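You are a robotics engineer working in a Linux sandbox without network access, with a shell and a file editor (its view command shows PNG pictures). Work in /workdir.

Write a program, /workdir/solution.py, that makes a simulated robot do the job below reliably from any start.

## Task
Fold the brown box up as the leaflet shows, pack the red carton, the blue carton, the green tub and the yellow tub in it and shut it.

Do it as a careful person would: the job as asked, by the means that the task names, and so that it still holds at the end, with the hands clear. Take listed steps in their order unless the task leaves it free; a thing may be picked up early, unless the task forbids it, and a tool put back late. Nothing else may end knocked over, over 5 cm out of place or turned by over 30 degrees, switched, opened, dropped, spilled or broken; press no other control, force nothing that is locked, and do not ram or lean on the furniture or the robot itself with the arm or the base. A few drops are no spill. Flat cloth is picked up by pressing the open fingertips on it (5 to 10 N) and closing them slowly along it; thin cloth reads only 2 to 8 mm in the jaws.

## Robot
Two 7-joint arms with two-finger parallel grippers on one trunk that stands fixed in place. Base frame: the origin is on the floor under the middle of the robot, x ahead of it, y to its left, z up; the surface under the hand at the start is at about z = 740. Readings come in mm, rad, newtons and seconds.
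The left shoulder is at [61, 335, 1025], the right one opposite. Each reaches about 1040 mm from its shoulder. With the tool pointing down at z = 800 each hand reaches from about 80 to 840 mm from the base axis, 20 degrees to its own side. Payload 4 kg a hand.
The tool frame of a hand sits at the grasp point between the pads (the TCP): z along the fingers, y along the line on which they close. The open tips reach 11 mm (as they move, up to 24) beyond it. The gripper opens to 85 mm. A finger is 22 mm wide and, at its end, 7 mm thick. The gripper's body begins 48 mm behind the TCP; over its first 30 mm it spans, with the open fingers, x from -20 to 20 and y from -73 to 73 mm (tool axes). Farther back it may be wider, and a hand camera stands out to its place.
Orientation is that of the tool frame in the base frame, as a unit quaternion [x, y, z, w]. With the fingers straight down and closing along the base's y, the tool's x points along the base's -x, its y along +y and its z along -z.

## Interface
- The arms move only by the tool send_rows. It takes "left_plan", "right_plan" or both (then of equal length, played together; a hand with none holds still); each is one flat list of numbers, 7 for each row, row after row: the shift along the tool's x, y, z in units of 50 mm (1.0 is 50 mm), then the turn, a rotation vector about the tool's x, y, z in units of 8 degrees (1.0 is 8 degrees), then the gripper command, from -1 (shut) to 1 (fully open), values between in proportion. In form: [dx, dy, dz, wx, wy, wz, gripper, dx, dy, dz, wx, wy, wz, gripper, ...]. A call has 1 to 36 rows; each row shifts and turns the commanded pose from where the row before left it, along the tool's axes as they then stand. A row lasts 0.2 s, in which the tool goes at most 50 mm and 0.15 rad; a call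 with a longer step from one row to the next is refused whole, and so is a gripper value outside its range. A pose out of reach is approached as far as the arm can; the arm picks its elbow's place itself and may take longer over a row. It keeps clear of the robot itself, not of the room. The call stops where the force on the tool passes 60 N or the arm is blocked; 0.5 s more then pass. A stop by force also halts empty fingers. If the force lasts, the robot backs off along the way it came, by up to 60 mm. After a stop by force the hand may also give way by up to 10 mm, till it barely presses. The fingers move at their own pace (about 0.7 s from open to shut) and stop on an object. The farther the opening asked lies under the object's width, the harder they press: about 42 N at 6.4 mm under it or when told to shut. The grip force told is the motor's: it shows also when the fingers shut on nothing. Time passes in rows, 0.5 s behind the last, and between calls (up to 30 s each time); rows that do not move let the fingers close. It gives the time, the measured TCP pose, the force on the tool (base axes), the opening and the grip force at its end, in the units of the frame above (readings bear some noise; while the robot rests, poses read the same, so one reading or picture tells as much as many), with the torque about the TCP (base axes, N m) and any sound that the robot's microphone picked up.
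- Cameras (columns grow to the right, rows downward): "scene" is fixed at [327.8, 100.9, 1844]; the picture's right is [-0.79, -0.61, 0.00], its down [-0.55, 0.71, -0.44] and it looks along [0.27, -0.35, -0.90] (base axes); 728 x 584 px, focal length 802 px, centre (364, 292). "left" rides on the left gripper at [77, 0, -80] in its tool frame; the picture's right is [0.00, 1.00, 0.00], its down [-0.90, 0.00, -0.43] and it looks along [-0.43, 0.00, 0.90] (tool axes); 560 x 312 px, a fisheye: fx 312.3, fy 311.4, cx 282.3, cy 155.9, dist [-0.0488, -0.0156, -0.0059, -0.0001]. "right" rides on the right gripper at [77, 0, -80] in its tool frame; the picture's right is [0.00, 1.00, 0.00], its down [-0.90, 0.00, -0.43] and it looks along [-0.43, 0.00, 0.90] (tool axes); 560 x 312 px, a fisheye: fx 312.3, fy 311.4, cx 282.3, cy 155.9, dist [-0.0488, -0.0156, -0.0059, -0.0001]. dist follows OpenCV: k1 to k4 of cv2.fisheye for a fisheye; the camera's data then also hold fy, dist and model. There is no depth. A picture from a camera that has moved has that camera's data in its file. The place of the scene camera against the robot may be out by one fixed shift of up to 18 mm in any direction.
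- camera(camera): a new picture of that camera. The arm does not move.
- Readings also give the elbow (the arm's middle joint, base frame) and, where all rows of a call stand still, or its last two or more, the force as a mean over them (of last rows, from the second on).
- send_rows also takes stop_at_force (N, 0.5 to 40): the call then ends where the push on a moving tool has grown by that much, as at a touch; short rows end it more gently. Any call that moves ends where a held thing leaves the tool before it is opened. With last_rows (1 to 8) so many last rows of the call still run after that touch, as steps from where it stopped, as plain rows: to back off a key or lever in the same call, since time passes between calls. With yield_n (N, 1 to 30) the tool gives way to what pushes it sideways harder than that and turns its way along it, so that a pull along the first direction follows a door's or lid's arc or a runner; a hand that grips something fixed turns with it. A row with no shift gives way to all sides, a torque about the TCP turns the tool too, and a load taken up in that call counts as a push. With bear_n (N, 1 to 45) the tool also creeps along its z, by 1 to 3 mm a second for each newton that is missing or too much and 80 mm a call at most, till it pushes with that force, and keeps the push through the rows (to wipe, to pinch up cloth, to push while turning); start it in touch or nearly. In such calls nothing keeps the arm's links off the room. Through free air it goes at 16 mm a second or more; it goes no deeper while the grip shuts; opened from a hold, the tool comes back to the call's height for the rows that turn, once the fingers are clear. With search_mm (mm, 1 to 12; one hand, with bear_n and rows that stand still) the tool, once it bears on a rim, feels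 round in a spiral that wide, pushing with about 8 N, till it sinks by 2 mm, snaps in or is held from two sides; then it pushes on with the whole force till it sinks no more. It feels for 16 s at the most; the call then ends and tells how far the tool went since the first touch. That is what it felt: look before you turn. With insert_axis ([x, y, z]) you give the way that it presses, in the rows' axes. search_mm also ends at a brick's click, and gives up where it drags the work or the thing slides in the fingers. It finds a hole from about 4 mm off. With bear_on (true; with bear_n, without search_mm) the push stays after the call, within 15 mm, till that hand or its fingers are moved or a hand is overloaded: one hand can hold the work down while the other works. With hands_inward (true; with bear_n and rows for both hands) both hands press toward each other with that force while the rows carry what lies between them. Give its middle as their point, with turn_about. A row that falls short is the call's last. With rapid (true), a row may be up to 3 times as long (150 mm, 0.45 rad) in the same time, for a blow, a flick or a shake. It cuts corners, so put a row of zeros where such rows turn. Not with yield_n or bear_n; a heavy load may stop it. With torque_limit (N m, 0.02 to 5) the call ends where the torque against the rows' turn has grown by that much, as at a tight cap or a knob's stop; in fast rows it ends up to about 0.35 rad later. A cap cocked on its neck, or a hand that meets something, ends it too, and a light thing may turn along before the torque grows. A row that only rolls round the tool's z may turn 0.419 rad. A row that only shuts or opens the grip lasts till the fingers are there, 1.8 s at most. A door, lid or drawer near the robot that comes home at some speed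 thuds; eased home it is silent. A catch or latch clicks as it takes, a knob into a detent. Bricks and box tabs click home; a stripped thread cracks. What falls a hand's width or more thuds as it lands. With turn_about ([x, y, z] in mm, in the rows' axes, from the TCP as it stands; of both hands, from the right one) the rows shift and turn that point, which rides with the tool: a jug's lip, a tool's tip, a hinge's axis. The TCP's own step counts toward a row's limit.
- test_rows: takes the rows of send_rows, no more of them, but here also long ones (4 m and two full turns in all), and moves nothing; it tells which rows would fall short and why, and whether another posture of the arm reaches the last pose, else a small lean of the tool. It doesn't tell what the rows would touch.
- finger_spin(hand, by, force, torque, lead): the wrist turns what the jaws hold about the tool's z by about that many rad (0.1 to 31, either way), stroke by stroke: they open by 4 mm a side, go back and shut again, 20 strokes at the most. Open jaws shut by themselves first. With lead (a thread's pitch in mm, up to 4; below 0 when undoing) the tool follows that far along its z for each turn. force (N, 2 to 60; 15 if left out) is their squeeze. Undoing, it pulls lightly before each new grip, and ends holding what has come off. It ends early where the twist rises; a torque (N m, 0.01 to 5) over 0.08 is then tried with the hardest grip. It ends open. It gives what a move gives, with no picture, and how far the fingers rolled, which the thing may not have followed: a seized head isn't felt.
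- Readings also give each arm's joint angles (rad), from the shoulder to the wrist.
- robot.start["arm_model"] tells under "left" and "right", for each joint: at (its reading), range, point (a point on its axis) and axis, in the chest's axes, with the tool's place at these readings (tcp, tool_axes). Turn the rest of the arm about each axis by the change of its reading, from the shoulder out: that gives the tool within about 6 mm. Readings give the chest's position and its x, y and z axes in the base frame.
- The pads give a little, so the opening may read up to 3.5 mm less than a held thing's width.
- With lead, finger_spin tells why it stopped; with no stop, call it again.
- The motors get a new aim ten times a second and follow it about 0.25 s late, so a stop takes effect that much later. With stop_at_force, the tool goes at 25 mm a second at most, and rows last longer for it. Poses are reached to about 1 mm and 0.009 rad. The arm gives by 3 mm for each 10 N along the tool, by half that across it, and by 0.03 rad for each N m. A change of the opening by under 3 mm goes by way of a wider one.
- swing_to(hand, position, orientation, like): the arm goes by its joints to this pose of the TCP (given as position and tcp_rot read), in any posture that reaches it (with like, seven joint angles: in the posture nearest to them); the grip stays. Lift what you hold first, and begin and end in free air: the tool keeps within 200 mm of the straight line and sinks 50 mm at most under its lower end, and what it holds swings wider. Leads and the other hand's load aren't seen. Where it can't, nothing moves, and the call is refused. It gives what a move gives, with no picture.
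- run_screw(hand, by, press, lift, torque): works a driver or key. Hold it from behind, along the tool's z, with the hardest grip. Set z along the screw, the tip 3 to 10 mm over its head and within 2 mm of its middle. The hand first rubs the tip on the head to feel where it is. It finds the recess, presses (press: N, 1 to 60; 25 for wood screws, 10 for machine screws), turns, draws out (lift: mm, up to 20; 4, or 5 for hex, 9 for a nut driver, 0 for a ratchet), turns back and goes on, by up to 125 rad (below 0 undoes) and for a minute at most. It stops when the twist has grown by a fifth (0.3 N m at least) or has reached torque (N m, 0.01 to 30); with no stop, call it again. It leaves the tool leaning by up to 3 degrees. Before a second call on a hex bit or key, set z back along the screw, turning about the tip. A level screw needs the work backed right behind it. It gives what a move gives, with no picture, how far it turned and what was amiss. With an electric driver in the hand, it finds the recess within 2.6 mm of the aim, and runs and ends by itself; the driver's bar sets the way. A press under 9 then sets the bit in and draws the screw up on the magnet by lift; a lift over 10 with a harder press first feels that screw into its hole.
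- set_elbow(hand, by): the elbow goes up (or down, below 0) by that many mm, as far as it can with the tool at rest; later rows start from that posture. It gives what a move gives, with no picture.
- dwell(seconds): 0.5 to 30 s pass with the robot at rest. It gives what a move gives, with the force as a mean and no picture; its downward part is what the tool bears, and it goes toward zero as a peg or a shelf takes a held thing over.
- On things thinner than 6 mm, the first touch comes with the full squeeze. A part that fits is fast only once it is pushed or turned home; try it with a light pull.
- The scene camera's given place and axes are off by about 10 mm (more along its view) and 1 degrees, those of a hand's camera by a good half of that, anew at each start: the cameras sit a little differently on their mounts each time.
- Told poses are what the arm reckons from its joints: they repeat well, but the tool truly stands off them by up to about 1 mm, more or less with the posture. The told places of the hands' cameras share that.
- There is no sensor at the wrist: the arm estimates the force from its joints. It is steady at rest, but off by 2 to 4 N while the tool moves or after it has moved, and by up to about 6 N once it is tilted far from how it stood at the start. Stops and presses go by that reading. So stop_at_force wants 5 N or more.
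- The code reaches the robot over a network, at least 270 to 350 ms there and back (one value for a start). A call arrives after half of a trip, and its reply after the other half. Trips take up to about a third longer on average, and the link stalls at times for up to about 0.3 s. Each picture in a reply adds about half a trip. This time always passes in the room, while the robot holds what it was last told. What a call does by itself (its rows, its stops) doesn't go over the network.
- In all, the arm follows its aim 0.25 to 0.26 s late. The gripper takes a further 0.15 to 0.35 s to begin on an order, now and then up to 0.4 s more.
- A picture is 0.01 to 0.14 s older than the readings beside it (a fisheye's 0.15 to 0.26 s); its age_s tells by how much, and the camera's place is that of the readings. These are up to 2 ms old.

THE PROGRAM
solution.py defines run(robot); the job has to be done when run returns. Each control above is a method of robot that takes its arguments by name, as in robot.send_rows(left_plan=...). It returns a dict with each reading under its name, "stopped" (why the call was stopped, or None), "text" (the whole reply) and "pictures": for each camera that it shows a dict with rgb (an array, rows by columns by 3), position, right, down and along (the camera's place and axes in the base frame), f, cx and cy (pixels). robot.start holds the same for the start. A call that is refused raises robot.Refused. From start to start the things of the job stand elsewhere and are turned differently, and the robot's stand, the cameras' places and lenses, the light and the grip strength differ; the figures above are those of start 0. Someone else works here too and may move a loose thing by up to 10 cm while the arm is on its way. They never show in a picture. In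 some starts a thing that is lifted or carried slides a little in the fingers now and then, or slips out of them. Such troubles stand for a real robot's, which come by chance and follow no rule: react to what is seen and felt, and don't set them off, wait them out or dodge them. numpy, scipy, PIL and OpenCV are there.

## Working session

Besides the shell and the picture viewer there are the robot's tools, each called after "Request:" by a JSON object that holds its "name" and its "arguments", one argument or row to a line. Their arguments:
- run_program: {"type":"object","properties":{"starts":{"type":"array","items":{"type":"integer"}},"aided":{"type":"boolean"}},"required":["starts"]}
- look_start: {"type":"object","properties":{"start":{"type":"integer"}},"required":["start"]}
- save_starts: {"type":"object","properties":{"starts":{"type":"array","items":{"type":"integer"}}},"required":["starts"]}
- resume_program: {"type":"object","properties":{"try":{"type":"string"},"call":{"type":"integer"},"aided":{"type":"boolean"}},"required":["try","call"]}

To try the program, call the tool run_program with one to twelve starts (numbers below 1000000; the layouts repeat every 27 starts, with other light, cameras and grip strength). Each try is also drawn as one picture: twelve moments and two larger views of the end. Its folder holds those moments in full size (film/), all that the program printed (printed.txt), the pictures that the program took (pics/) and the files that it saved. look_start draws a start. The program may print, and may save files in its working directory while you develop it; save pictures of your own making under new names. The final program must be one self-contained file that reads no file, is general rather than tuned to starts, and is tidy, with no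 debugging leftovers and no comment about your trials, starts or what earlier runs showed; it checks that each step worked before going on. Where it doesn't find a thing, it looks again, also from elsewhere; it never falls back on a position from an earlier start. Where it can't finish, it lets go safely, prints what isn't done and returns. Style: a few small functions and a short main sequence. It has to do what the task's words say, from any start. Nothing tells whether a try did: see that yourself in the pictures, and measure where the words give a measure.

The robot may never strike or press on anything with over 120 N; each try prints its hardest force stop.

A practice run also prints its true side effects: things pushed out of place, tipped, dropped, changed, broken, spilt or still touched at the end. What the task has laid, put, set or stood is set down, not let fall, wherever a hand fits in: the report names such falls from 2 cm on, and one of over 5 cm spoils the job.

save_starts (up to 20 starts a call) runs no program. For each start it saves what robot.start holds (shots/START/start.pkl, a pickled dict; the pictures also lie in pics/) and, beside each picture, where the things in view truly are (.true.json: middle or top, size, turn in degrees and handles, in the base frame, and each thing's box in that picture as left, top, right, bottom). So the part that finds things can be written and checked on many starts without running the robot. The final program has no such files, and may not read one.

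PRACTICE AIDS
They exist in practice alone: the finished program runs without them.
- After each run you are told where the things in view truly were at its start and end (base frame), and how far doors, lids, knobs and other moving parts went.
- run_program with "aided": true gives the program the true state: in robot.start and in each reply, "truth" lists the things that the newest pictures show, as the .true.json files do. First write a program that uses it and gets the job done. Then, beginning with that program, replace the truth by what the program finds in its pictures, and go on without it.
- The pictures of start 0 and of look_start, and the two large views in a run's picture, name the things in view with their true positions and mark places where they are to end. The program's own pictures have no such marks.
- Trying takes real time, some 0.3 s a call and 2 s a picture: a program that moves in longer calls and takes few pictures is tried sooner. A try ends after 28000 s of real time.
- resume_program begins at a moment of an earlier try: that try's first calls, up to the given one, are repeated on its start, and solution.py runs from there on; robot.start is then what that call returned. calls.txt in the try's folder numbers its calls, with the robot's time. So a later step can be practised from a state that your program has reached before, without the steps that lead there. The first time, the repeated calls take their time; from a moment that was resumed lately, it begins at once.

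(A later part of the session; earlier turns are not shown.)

```bash
cd /workdir; ls; wc -l src/*.py solution.py; cat dev/build.py
```

```text
dev
pics
runs
shots
solution.py
src
start0
v
   416 src/p1.py
   288 src/p2.py
   578 src/p3.py
  1282 solution.py
  2564 total
"""build.py [final] | [RUN STEP]... [until=STEP] [extra=FILE]"""
import sys,glob,base64,pickle,re
src=''.join(open(f'/workdir/src/p{i}.py').read() for i in (1,2,3))
args=[a for a in sys.argv[1:] if '=' not in a]; opt=dict(a.split('=') for a in sys.argv[1:] if '=' in a)
if args!=['final']:
    state=[]
    for r,step in zip(args[::2],args[1::2]):
        run=f'/workdir/runs/{r}'; st=pickle.load(open(f'{run}/state_{step}.pkl','rb'))
        if 't' not in st: st['t']=float(re.search(r'^=== '+st['key']+r' from call \d+ t=([\d.]+)',open(run+'/log.txt').read(),re.M)[1])
        state.append(base64.b64encode(pickle.dumps(st)).decode()); print('resume',r,'call',st['n'],'t',st['t'])
    src+=open('/workdir/dev/wrap.py').read()+f'_STATE={state!r}\n'
    if 'until' in opt: src+=f'_D["until"]={opt["until"].replace("+"," ")!r}\n'
    for k in ('watch','cams','show'):
        if k in opt: src+=f'_D["{k}"]={opt[k].replace("+"," ").split(",")!r}\n'
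    if 'tries' in opt: src+=f'_D["tries"]={opt["tries"]}\n'
    if 'loud' in opt: src+='_D["loud"]=1\n'
    if 'extra' in opt: src+=open('/workdir/dev/'+opt['extra']).read()
compile(src,'s','exec'); open('/workdir/solution.py','w').write(src)
```

```bash
cd /workdir; cat src/p1.py
```

```text
"""Folds a roll-end mailer box, packs two cartons and two tubs in it and shuts it.

Lengths are in mm and angles in degrees. The box frame has its origin on the table under the middle
of the box's floor, with u to the right, v toward the lid and w up.
"""
from collections import namedtuple
from contextlib import suppress

import cv2
import numpy as np
from scipy.optimize import least_squares
from scipy.spatial.transform import Rotation

X, Y, Z = np.eye(3)
TABLE = 740.0
SIDE = {"left": -1, "right": 1}
OTHER = {"left": "right", "right": "left"}


class Snag(Exception):
    """A move or a check did not go as planned."""


class Short(Snag):
    """An arm did not reach its pose."""


# ---------------------------------------------------------------- geometry

def vec(*values):
    return np.array(values, float)


def unit(v):
    return v / np.linalg.norm(v)


def sin(angle):
    return np.sin(np.radians(angle))


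def cos(angle):
    return np.cos(np.radians(angle))


def wrap(angle):
    return (angle + 180) % 360 - 180


def bearing(v):
    return np.degrees(np.arctan2(v[1], v[0]))


def level(angle):
    return vec(cos(angle), sin(angle), 0)


def turn(axis, angle):
    return cv2.Rodrigues(axis * np.radians(angle))[0]


def axes(z, x):
    """The rotation whose z axis is z and whose x axis is as near to x as can be."""
    z = unit(z)
    y = unit(np.cross(z, x))
    return np.column_stack([np.cross(y, z), y, z])


# ---------------------------------------------------------------- the box

Panel = namedtuple("Panel", "parent hinge outward rim tangent")


def panel(parent, hinge, outward, corners):
    """A panel of the flat blank, with points along its rim in the card's middle plane."""
    corners = np.array([(u, v, 1.5) for u, v in corners])
    if cv2.contourArea(corners[:, :2].astype(np.float32), True) < 0:
        corners = corners[::-1]
    rim, tangent = [], []
    for a, b in zip(corners, np.roll(corners, -1, 0)):
        count = max(1, round(np.linalg.norm(b - a) / 6))
        rim += [a] + [a + (b - a) * (i + 0.5) / count for i in range(count)]
        tangent += [0 * X] + [unit(b - a)] * count
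    return Panel(parent, vec(*hinge, 1.5), vec(*outward, 0), np.array(rim), np.array(tangent))


def blank_panels():
    def both(half):
        return half + [(-u, v) for u, v in half[::-1]]

    panels = {
        "floor": panel(None, (0, 0), (0, 1), both([(96.5, -81.5), (96.5, 81.5)])),
        "front": panel("floor", (0, -81.5), (0, -1), both([(97, -81.5), (97, -126.5)])),
        "top": panel("front", (0, -126.5), (0, -1), both([(93.5, -126.5), (93.5, -133.5)])),
        "inner": panel("top", (0, -133.5), (0, -1), both(
            [(93, -133.5), (91, -175.5), (71, -175.5), (69, -178.5), (38, -178.5), (36, -175.5)])),
        "back": panel("floor", (0, 81.5), (0, 1), both([(96, 81.5), (95, 126.5)])),
        "lid": panel("back", (0, 126.5), (0, 1), both([(92.5, 126.5), (92.5, 279.5)])),
        "flap": panel("lid", (0, 279.5), (0, 1), both([(87, 279.5), (76, 317)])),
    }
    for hand, s in SIDE.items():
        def add(name, parent, hinge, outward, corners):
            panels[f"{hand} {name}"] = panel(parent, (s * hinge[0], hinge[1]), (s * outward[0], outward[1]),
                                             [(s * u, v) for u, v in corners])

        side = f"{hand} side"
        add("side", "floor", (96.5, 0), (1, 0), [(96.5, -78), (141.5, -78), (141.5, 78), (96.5, 78)])
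        add("front ear", side, (0, -78), (0, -1), [(100, -78), (140, -78), (140, -116), (130, -136), (100, -136)])
        add("back ear", side, (0, 78), (0, 1), [(100, 78), (140, 78), (140, 111), (130, 131), (100, 131)])
        add("wing", "lid", (92.5, 0), (1, 0),
            [(92.5, 133), (102, 137), (114, 149), (129, 174), (129, 259), (92.5, 273)])
    return panels


PANELS = blank_panels()


class Box:
    """Where the box is and how far each of its creases is bent."""

    def __init__(self, x, y, yaw, **bends):
        self.state = {**dict.fromkeys(PANELS, 0.0), **bends, "x": x, "y": y, "yaw": yaw}

    def __getitem__(self, name):
        return self.state[name]

    def but(self, changes):
        return Box(**{**self.state, **changes})

    def way(self, u, v, w):
        return turn(Z, self["yaw"]) @ vec(u, v, w)

    def at(self, u, v, w):
        return vec(self["x"], self["y"], TABLE) + self.way(u, v, w)

    def local(self, point):
        return (point - self.at(0, 0, 0)) @ turn(Z, self["yaw"])

    def frames(self):
        """For each panel, the rotation and shift that take it from the flat blank to its place."""
        frames = {None: (turn(Z, self["yaw"]), self.at(0, 0, 0))}
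        for name, p in PANELS.items():
            rotation, shift = frames[p.parent]
            bent = rotation @ turn(vec(p.outward[1], -p.outward[0], 0), self[name])
            frames[name] = (bent, shift + (rotation - bent) @ p.hinge)
        return frames

    def rims(self):
        """All rim points, their tangents and the normals of their panels."""
        frames = self.frames()
        parts = [(p.rim @ frames[name][0].T + frames[name][1], p.tangent @ frames[name][0].T,
                  np.broadcast_to(frames[name][0][:, 2], p.rim.shape)) for name, p in PANELS.items()]
        return [np.concatenate(part) for part in zip(*parts)]


RIM_OWNER = np.concatenate([[name] * len(p.rim) for name, p in PANELS.items()])
RIM_SPLITS = np.cumsum([len(p.rim) for p in PANELS.values()])[:-1]


# ---------------------------------------------------------------- pictures

SHUT_FINGERS = np.array([(20, 312), (140, 245), (205, 245), (205, 190), (235, 172), (330, 172), (360, 190),
                         (360, 245), (425, 245), (545, 312)])


class Camera:
    """What is learnt about a camera: how it sits on its mount and how the table looks through it."""

    def __init__(self):
        self.mount = np.zeros(6)
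        self.tint = None


class View:
    """One picture, with its colours taken against the table's."""

    def __init__(self, camera, picture):
        self.camera, self.picture = camera, picture
        self.axes = np.column_stack([picture["right"], picture["down"], picture["along"]])
        log = np.log(cv2.GaussianBlur(picture["rgb"].astype(np.float32), (0, 0), 0.7) + 3)
        self.light = log[..., 2]
        self.free = np.ones(self.light.shape, np.uint8)
        if "dist" in picture:
            cv2.fillPoly(self.free, [SHUT_FINGERS], 0)
        tints = np.dstack([log[..., 1] - log[..., 2], log[..., 0] - log[..., 1]])
        bright = np.percentile(self.light, 75)
        if camera.tint is None:
            spots = self.sample(np.dstack([tints, self.light, self.free]), self.project(grid(420, 820, -750, 50)))
            spots = spots[spots[..., 3] > 0.99]
            camera.tint = np.median(spots[spots[:, 2] > np.percentile(spots[:, 2], 92) - 0.25, :2], 0)
        self.yellow, self.red = (tints - camera.tint).transpose(2, 0, 1).astype(np.float32)
        dark = ((self.light < bright - 0.75) & (self.yellow < 0.1)).astype(np.uint8)
        dark = cv2.dilate(cv2.erode(dark, np.ones((7, 7))), np.ones((13, 13)))
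        self.known = (self.free & (1 - dark)).astype(np.float32)
        self.card = np.clip(self.yellow / 0.22, 0, 1) * (self.yellow < 0.6) * (self.red > 0) * (self.red < 0.45)
        self.vote = np.clip(4 * self.card - 2, -1, 1) * self.known

    def project(self, points):
        p, mount = self.picture, self.camera.mount
        seen = ((points - p["position"]) @ self.axes - mount[:3]) @ turn(mount[3:], 1)
        flat, depth = seen[..., :2], seen[..., 2:]
        if "dist" not in p:
            return flat / depth * p["f"] + (p["cx"], p["cy"])
        radius = np.linalg.norm(flat, axis=-1, keepdims=True) + 1e-9
        angle = np.arctan2(radius, depth)
        bent = angle * np.polyval([*p["dist"][::-1], 1], np.minimum(angle, 1.2) ** 2)
        return flat / radius * bent * (p["f"], p["fy"]) + (p["cx"], p["cy"])

    @staticmethod
    def sample(image, pixels):
        return cv2.remap(image.astype(np.float32), pixels.astype(np.float32), None, cv2.INTER_LINEAR)


def grid(x0, x1, y0, y1, z=TABLE, step=4):
    xs, ys = np.meshgrid(np.arange(x0, x1, step), np.arange(y0, y1, step), indexing="ij")
    return np.dstack([xs, ys, np.full(xs.shape, z)]).astype(float)


# ---------------------------------------------------------------- finding the box

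def silhouette(view, box):
    """The box as the view would show it, and the pixels of its rims on both faces of the card."""
    points, _, normals = box.rims()
    faces = view.project(np.stack([points + 1.5 * normals, points - 1.5 * normals]))
    mask = np.zeros(view.light.shape, np.uint8)
    for face in faces:
        for polygon in np.split(np.round(face * 8).astype(np.int32), RIM_SPLITS):
            cv2.fillPoly(mask, [polygon], 1, shift=3)
    return mask, faces


def overlap(views, box):
    return sum(float((view.vote * silhouette(view, box)[0]).sum()) for view in views)


def outline_edges(view, box, reach):
    """Follows the box's outline through the view and seeks the card's edge up to reach pixels from it.

    Gives the rim points that were matched, their face, the edge's pixel and normal, and how many were tried.
    """
    points, tangents, normals = box.rims()
    mask, faces = silhouette(view, box)
    middle = faces.mean(0)
    along = view.project(points + tangents) - middle
    along /= np.linalg.norm(along, axis=1, keepdims=True) + 1e-9
    out = along[:, ::-1] * (1, -1)
    out *= np.sign(((view.project(points + np.cross(tangents, normals)) - middle) * out).sum(1, keepdims=True))
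    upper = ((faces[0] - faces[1]) * out).sum(1) > 0
    pixels = np.where(upper[:, None], faces[0], faces[1])

    def probe(image, offsets, chosen=slice(None), sideways=0):
        return view.sample(image, (pixels + sideways * along)[chosen, None] + out[chosen, None] * offsets[:, None])

    chosen = np.flatnonzero(tangents.any(1) & (probe(mask, vec(2.5, 4, 6)).max(1) < 0.1)
                            & (probe(mask, vec(-2, -4)).min(1) > 0.9) & (probe(view.known, vec(-4, 4)).min(1) > 0.99))
    if not len(chosen):
        return chosen, chosen, pixels[chosen], out[chosen], 0
    offsets = np.arange(-reach - 4, reach + 4.1, 0.5)
    card, light, known = (np.mean([probe(image, offsets, chosen, k) for k in (-1.5, 0, 1.5)], 0)
                          for image in (view.card, np.exp(view.light), view.known))
    count = len(offsets) - 16
    step = sum(card[:, 8 - k:8 - k + count] - card[:, 8 + k:8 + k + count] for k in (4, 6, 8)) / 3
    step *= (known[:, :count] > 0.99) & (known[:, 16:] > 0.99)
    slope = np.abs(light[:, 9:9 + count] - light[:, 7:7 + count]) / light.max(1, keepdims=True)
    score = np.clip(step, 0, 0.7) * (0.05 + slope) * (1 - 0.3 * np.abs(offsets[8:-8]) / reach)
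    best = score.argmax(1)
    weight = score ** 4 * (np.abs(np.arange(count) - best[:, None]) <= 2) + 1e-30
    offset = weight @ offsets[8:-8] / weight.sum(1)
    good = step[np.arange(len(best)), best] > 0.35
    found = chosen[good]
    return found, np.where(upper[found], 1.5, -1.5), pixels[found] + out[found] * offset[good, None], out[found], len(chosen)


def fit_box(views, box, bends=(), cameras=(), reaches=(14, 8, 4, 3)):
    """Lays the box's outline onto the card's edges by moving it, the named bends and the cameras' mounts.

    Gives the box and the share of its visible outline that then lies on an edge.
    """
    names = ["x", "y", "yaw", *bends]
    prior = np.concatenate([[box[name] for name in names]] + [camera.mount for camera in cameras])
    spread = np.concatenate([[6, 6, 3], [10] * len(bends)] + [[3, 3, 3, 0.5, 0.5, 0.5]] * len(cameras))

    def unpack(values):
        for camera, mount in zip(cameras, values[len(names):].reshape(-1, 6)):
            camera.mount = mount
        return box.but(dict(zip(names, values)))

    def misses(values):
        points, _, normals = unpack(values).rims()
        parts = [((view.project(points[i] + face[:, None] * normals[i]) - pixels) * out).sum(1)
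                 for view, (i, face, pixels, out, _) in zip(views, edges)]
        return np.concatenate(parts + [(values - prior) / spread])

    values = prior.copy()
    for reach in reaches:
        edges = [outline_edges(view, unpack(values), reach) for view in views]
        values = least_squares(misses, values, loss="cauchy", f_scale=reach / 4, x_scale=spread, max_nfev=12).x
    hits = (np.abs(misses(values)[:-len(values)]) < 2).sum()
    return unpack(values), hits / max(sum(e[4] for e in edges), 30)


def find_blank(views):
    """Searches the whole table for the flat blank."""
    places = grid(100, 1050, -800, 300)
    votes = sum(view.sample(view.vote, view.project(places)) for view in views)
    best = (-np.inf,)
    for yaw in range(-180, 180, 4):
        points = Box(0, 0, yaw).rims()[0]
        inside = np.zeros((181, 181), np.uint8)
        for polygon in np.split(np.round(points[:, 1::-1] / 4 + 90).astype(np.int32), RIM_SPLITS):
            cv2.fillPoly(inside, [polygon], 1)
        template = 2.0 * inside - cv2.dilate(inside, np.ones((11, 11)))
        scores = cv2.filter2D(np.clip(votes, -1, 1), -1, template, borderType=cv2.BORDER_CONSTANT)
        cell = np.unravel_index(scores.argmax(), scores.shape)
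        best = max(best, (scores[cell], *places[cell][:2], yaw))
    return Box(*best[1:])


def chase(views, box):
    """Shifts and turns the box, in ever smaller steps, until it covers the most card."""
    best = overlap(views, box)
    for step in (32, 16, 8, 4):
        for _ in range(12):
            moves = [box.but({name: box[name] + k * size}) for k in (-1, 1)
                     for name, size in (("x", step), ("y", step), ("yaw", step / 3))]
            scores = [overlap(views, moved) for moved in moves]
            if max(scores) <= best:
                break
            best, box = max(scores), moves[np.argmax(scores)]
    return box


def scan_bend(views, box, name):
    """The bend of one crease that best explains the views; of equally good ones, the nearest to the expected."""
    angles = box[name] + np.arange(-16, 17, 4) if name in ("back", "lid") else np.arange(-60 * ("ear" in name), 121, 4.0)
    scores = [overlap(views, box.but({name: a})) - 2 * abs(a - box[name]) for a in angles]
    return angles[np.argmax(scores)]


def flute_bend(view, box, name, low, high):
    """The bend of a panel that stands before other card, told by the flutes in its cut edge; 0 if none show."""
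    rim = PANELS[name].rim
    edge = rim[np.abs(rim[:, 0]) == np.abs(rim[:, 0]).max()]
    line = np.array([(edge[0, 0], v, 1.5) for v in np.arange(edge[:, 1].min() + 6, edge[:, 1].max() - 2)])
    scores = {0: 0.045}
    for angle in range(low, high + 1, 3):
        rotation, shift = box.but({name: angle}).frames()[name]
        pixels = view.project((line + Z * vec(-1.5, 0, 1.5)[:, None, None]) @ rotation.T + shift)
        light = view.sample(view.light, pixels)
        ripple = np.abs(light - cv2.blur(light, (9, 1))) * view.sample(view.free, pixels)
        scores[angle] = max(np.median(ripple, 1).max(), scores.get(angle, 0))
    return max(scores, key=scores.get)


def table_edge(views):
    """The x of the table's near edge."""
    places = grid(180, 520, -600, 40)
    votes = 0
    for view in views:
        plain = (np.abs(view.red) < 0.08) & (np.abs(view.yellow) < 0.1) & (view.known > 0)
        other = (view.card < 0.5) & ~plain
        votes += view.sample((1.0 * plain - 2.0 * other) * view.free, view.project(places)).sum(1)
    return places[np.cumsum(votes).argmin(), 0, 0]


# ---------------------------------------------------------------- finding the things to pack

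Item = namedtuple("Item", "name centre yaw miss")
SLOTS = {"red carton": (-40, 31), "blue carton": (40, 31), "green tub": (-43, -28), "yellow tub": (43, -28)}


def colour_strength(view, name):
    red, yellow = view.red, view.yellow
    lit = view.light + yellow + red > np.percentile(view.light, 75) - 0.9
    return {"red carton": (red - np.abs(yellow)) * lit,
            "blue carton": -yellow - red / 2,
            "green tub": -red + 2 * np.minimum(yellow, 0),
            "yellow tub": yellow - 0.3 - 3 * np.maximum(np.abs(red - 0.1) - 0.2, 0)}[name]


def item_points(name, centre, yaw):
    """Points that span an item's coloured part: a whole carton, or a tub's lid."""
    if "carton" in name:
        points = [(x, y, z) for x in (-35, 0, 35) for y in (-25, 0, 25) for z in (0, 33)]
    else:
        points = [(27 * cos(a), 27 * sin(a), z) for a in range(0, 360, 15) for z in (24, 33)]
    return centre + np.array(points) @ turn(Z, yaw).T


def spot_item(view, name, edge, floor=TABLE):
    """Finds an item on the table in one view, or gives None; miss tells how badly its shape fits, in mm."""
    strength = colour_strength(view, name)
    places = grid(edge + 10, 950, -900, 260, floor + 28, 3)
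    amount = cv2.blur(view.sample(np.clip(strength - 0.25, 0, 0.3), view.project(places)), (27, 27))
    if amount.max() < 0.005:
        return None
    guess = places[np.unravel_index(cv2.blur(amount, (9, 9)).argmax(), amount.shape)]
    middle = view.project(guess)
    scale = np.linalg.norm(view.project(guess + view.axes[:, 0]) - middle)
    pixels = np.indices(strength.shape)[::-1].transpose(1, 2, 0)
    distance = np.linalg.norm(pixels - middle, axis=2) / scale
    mask = (strength > max(0.13, 0.36 * np.percentile(strength[distance < 45], 97))) & (distance < 75)
    _, labels = cv2.connectedComponents(cv2.dilate(mask.astype(np.uint8), np.ones((3, 3))))
    sizes = np.bincount(labels[mask & (distance < 45)], minlength=1)
    pixels = pixels[mask & np.isin(labels, np.flatnonzero(sizes > 0.08 * sizes.sum()))]
    if not len(pixels):
        return None
    ways = np.array([level(a)[:2] for a in range(0, 360, 10)]).T
    extent = (pixels @ ways).max(0)

    def misses(q):
        return ((view.project(item_points(name, vec(q[0], q[1], floor), q[2])) @ ways).max(0) - extent) / scale

    fit = min((least_squares(misses, [*guess[:2], yaw], loss="soft_l1", max_nfev=20)
               for yaw in ((0, 45, 90, 135) if "carton" in name else (0,))), key=lambda f: f.cost)
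    return Item(name, vec(*fit.x[:2], floor), fit.x[2], np.sqrt(np.mean(fit.fun ** 2)))
```

```bash
cd /workdir; cat src/p2.py
```

```text
# ---------------------------------------------------------------- the arms

Stop = namedtuple("Stop", "position rotation width step", defaults=(0, 46))
CAMERA = vec(77, 0, -80)


def fingertip(point, rotation, width=0, step=46):
    """The stop that puts the middle of the fingers' ends at a point."""
    beyond = np.interp(width, [20, 40, 60, 72, 85], [23.6, 21.9, 18.4, 15, 10.3])
    return Stop(point - beyond * rotation[:, 2], rotation, width, step)


def shoulder(hand):
    return vec(60, -335 * SIDE[hand], 1025)


def radial(hand, point):
    return unit((point - shoulder(hand)) * (1, 1, 0))


def stretch(hand, stop):
    """How far the wrist is from the shoulder; the arm works well from 280 to 712."""
    return np.linalg.norm(stop.position - 310 * stop.rotation[:, 2] - shoulder(hand))


def twist(hand, stop):
    """How far the wrist is rolled from having the camera on its far side."""
    return wrap(bearing(stop.rotation[:, 0]) - bearing(radial(hand, stop.position)))


def leaned(hand, point, camera_side, down=-Z, toward=None, limit=706):
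    """A hand's rotation for work at a point, with the fingers leaning away no more than the reach demands."""
    toward = radial(hand, point) if toward is None else toward
    for angle in range(0, 50, 2):
        rotation = axes(down * cos(angle) + toward * sin(angle), camera_side)
        if all(stretch(hand, fingertip(point + up * Z, rotation)) < limit for up in (0, 70)):
            break
    return rotation


def viewpoint(hand, target, camera_side, distance, tilt=0):
    """The stop from which a hand's camera has the target in the part of its picture that the fingers leave free."""
    down = -Z * cos(tilt) - camera_side * sin(tilt)
    for angle in range(0, 60, 3):
        rotation = axes(down * cos(angle) + radial(hand, target) * sin(angle), camera_side)
        stop = Stop(target - rotation @ (distance * vec(-sin(14), 0, cos(14)) + CAMERA), rotation)
        if stretch(hand, stop) < 690:
            break
    return stop


class Arms:
    """Moves the hands through lists of stops and raises Snag where they do not get there."""

    def __init__(self, robot):
        self.robot, self.reading, self.clicks = robot, robot.start, 0
        self.aim = {hand: Stop(None, None, 85) for hand in SIDE}

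    def call(self, control, **arguments):
        try:
            self.reading = {**self.reading, **getattr(self.robot, control)(**arguments)}
        except self.robot.Refused as refusal:
            raise Snag(f"{control} was refused: {refusal}")
        self.clicks += self.reading["text"].partition("heard:")[2].split("\n")[0].count("click")
        return self.reading

    def here(self, hand):
        return Stop(vec(*self.reading[f"{hand}_position"]),
                    Rotation.from_quat(self.reading[f"{hand}_tcp_rot"]).as_matrix(), self.aim[hand].width)

    def shifted(self, hand, shift, **changes):
        here = self.here(hand)
        return here._replace(position=here.position + shift, **changes)

    def force(self, hand):
        return vec(*self.reading[f"{hand}_force"])

    def opening(self, hand):
        return self.reading[f"{hand}_grip_width"]

    def rows(self, ways):
        rows = {hand: [] for hand in ways}
        for k in range(max(map(len, ways.values()))):
            legs = {}
            for hand, way in ways.items():
                start, end = self.aim[hand], way[min(k, len(way) - 1)]
                legs[hand] = (start, end, Rotation.from_matrix(start.rotation.T @ end.rotation).as_rotvec(True))
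                self.aim[hand] = end
            count = int(np.ceil(max(max(np.linalg.norm(end.position - start.position) / end.step,
                                        np.linalg.norm(spin) / 8, 0.5) for start, end, spin in legs.values()) - 1e-6))
            for hand, (start, end, spin) in legs.items():
                for i in range(count):
                    shift = (end.position - start.position) @ start.rotation @ turn(spin, i / count)
                    rows[hand].append([*shift / count / 50, *spin / count / 8, end.width / 42.5 - 1])
        return rows

    def move(self, ways, loaded=False, **options):
        """Plays the ways of one or both hands together. A loaded hand goes on from its aim, not from where it is.

        Tells whether a touch that was asked for ended the move.
        """
        if not loaded:
            self.aim.update({hand: self.here(hand) for hand in ways})
        rows = self.rows(ways)
        for i in range(0, max(map(len, rows.values())), 36):
            plans = {f"{hand}_plan": np.ravel(part[i:i + 36]).tolist() for hand, part in rows.items()}
            reading = self.call("send_rows", **plans, **options)
            stopped, short = reading["stopped"], "out of reach" in reading["text"]
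            if stopped or short:
                self.aim = {hand: self.here(hand) for hand in SIDE}
                if stopped and "as much as was asked" in stopped:
                    return True
                raise Snag(stopped) if stopped else Short("a pose was out of reach")
        return False

    def travel(self, hand, stop):
        """Goes to a stop through free air, rolling the wrist the way round that it can go."""
        here = self.here(hand)
        start, end = twist(hand, here), twist(hand, stop)
        way = [stop, stop]
        if abs(end - start) > 120:
            middle = (here.position + stop.position) / 2
            side = level(bearing(radial(hand, middle)) + (start + end) / 2)
            way.insert(0, Stop(middle, axes(here.rotation[:, 2] + stop.rotation[:, 2], side), stop.width))
        self.move({hand: way})

    def swing(self, hand, stop):
        """Goes to a stop by the joints and ends with the elbow up and the wrist unwound."""
        s = SIDE[hand]
        like = np.radians([s * bearing(radial(hand, stop.position)), 25, 0, 88, 0, 66, s * twist(hand, stop)])
        self.call("swing_to", hand=hand, position=stop.position.tolist(), like=like.tolist(),
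                  orientation=Rotation.from_matrix(stop.rotation).as_quat().tolist())

    def bear(self, hand, force, shift=0 * Z):
        """Presses straight down, and goes on pressing after the call."""
        rotation = self.here(hand).rotation
        row = [*(shift @ rotation / 300).tolist(), 0, 0, 0, -1]
        reading = self.call("send_rows", **{f"{hand}_plan": row * 6}, bear_n=force, bear_on=True,
                            insert_axis=(-rotation[2]).tolist())
        return not reading["stopped"] and self.force(hand)[2] > 0.6 * force


# ---------------------------------------------------------------- looking and holding

LID_RESTS = [{"back": back, "lid": lid} for back, lid in ((0, 0), (26, 15), (47, 38), (87, 90))]


class Job:
    """The robot and all that is known about the table."""

    def __init__(self, robot):
        self.arms = Arms(robot)
        self.cameras = {hand: Camera() for hand in SIDE}
        self.box = self.edge = self.holding = None
        self.relief = dict.fromkeys(SIDE, 0 * Z)
        self.items = {}

    def see(self, hand):
        return View(self.cameras[hand], self.arms.call("camera", camera=hand)["pictures"][hand])

    def look(self, hand, target, distance, camera_side=None, tilt=0):
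        """A picture of a target, from as near to the best viewpoint as the arm gets."""
        side = -SIDE[hand] * Y if camera_side is None else camera_side
        with suppress(Short):
            self.arms.travel(hand, viewpoint(hand, target, side, distance, tilt))
        return self.see(hand)

    def sweep(self):
        """Pictures of the whole table, from right to left."""
        return [self.look("right", vec(580, y, TABLE), 470) for y in (-690, -460, -230, 0)]


def home(hand):
    return Stop(vec(480, -130 - 370 * SIDE[hand], 1020), axes(-Z, -SIDE[hand] * Y))


def measure(job, view, *bends, reach=14):
    """Brings the box's place and the named bends up to date from one view."""
    box = job.box
    for name in bends:
        box = box.but({name: scan_bend([view], box, name)})
    box, share = fit_box([view], box, bends, reaches=(reach, 8, 4, 3))
    if share < 0.5:
        raise Snag("the box is not where it was")
    job.box = box


def survey(job):
    """Looks at the whole box from above and finds it again, also if it was moved or its lid has swung."""
    swings = LID_RESTS if job.box["flap"] > 20 else []
    for distance in (400, 480, 340):
        view = job.look("right", job.box.at(-30, 70, 0), distance)
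        guesses = [chase([view], job.box.but(swing)) for swing in [{}] + swings]
        job.box = max(guesses, key=lambda guess: overlap([view], guess))
        with suppress(Snag):
            return measure(job, view, *(("back", "lid") if swings else ()))
    raise Snag("the box was not found")


def calibrate(job, hand):
    """Learns how a hand's camera sits on its mount, from three sides of the flat blank."""
    s, middle, camera = SIDE[hand], job.box.at(0, 70, 0), job.cameras[hand]
    views = [job.look(hand, middle, distance, side) for distance, side in ((390, -s * Y), (330, X), (270, s * Y))]
    mount = camera.mount
    job.box, share = fit_box(views, chase(views, job.box), cameras=[camera], reaches=(24, 14, 8, 4, 3))
    if share < 0.75:
        camera.mount = mount
        raise Snag(f"the {hand} camera's views of the blank disagree")


def rest(job, hand):
    """Takes a hand up and out to its own side of the box."""
    arms, box, s = job.arms, job.box, SIDE[hand]
    clear = TABLE + (230 if box["back"] > 15 else 120)
    point = box.at(s * 260, 40, clear - TABLE)
    if arms.here(hand).position[2] < clear - 20:
        arms.move({hand: [arms.shifted(hand, (clear - arms.here(hand).position[2]) * Z)]})
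    if s * box.local(arms.here(hand).position)[0] < 220:
        arms.travel(hand, fingertip(point, leaned(hand, point, box.way(s, 0, 0))))


def lift_off(job, hand):
    """Ends a press without dragging the card."""
    first = job.arms.shifted(hand, 30 * Z - job.relief[hand], step=7)
    job.relief[hand] = 0 * Z
    job.arms.move({hand: [first, first._replace(position=first.position + 70 * Z, step=46)]})


def let_go(job):
    if job.holding:
        hand, job.holding = job.holding[0], None
        lift_off(job, hand)
        rest(job, hand)


def hold(job, hand, u, v, force):
    """Holds the card down on the table with one hand's shut fingers, out of the other hand's way."""
    arms, box, s = job.arms, job.box, SIDE[hand]
    if job.holding == (hand, u, v) and arms.force(hand)[2] > 0.5 * force:
        return
    let_go(job)
    rest(job, OTHER[hand])
    rotation = leaned(hand, box.at(u, v, 0), box.way(s, 0, 0), box.way(-s * sin(20), 0, -cos(20)), limit=696)
    for push in (force, 0.8 * force, 0.65 * force):
        arms.travel(hand, fingertip(box.at(u, v, 95), rotation))
        arms.move({hand: [fingertip(box.at(u, v, 14), rotation)]})
        arms.move({hand: [arms.shifted(hand, -16 * Z, step=2.5)]}, stop_at_force=6)
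        job.holding = (hand, u, v)
        if arms.bear(hand, push):
            job.relief[hand] = arms.force(hand) * (0.55, 0.55, 0)
            if arms.bear(hand, push, job.relief[hand]):
                return
        job.holding = None
        lift_off(job, hand)
    raise Snag("the card could not be held down")


def stand_back(job):
    """Frees both hands from whatever they are at and takes them home."""
    arms, job.holding = job.arms, None
    for hand in sorted(SIDE, key=lambda h: -arms.here(h).position[2]):
        width = min(85, arms.opening(hand) + 14) if arms.opening(hand) > 1.5 else 0
        rise = max(0, TABLE + 190 - arms.here(hand).position[2])
        way = [arms.shifted(hand, 0 * Z, width=width), arms.shifted(hand, min(rise, 30) * Z, width=width, step=8),
               arms.shifted(hand, rise * Z, width=width, step=25)]
        job.relief[hand] = 0 * Z
        for action in (lambda: arms.move({hand: way}), lambda: arms.swing(hand, home(hand)),
                       lambda: arms.move({hand: [home(hand)]})):
            try:
                action()
            except Snag as snag:
                print(f"standing back with the {hand} hand: {snag}")


def attempt(job, step, *arguments, tries=4):
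    """Runs a step, which checks its own result; after a snag it stands back, finds the box again and repeats."""
    for count in range(tries):
        try:
            if count:
                stand_back(job)
                if job.box:
                    survey(job)
            return step(job, *arguments)
        except Snag as snag:
            print(f"{step.__name__} {' '.join(arguments)}: {snag}")
    raise Snag(f"{step.__name__} {' '.join(arguments)} failed {tries} times")
```

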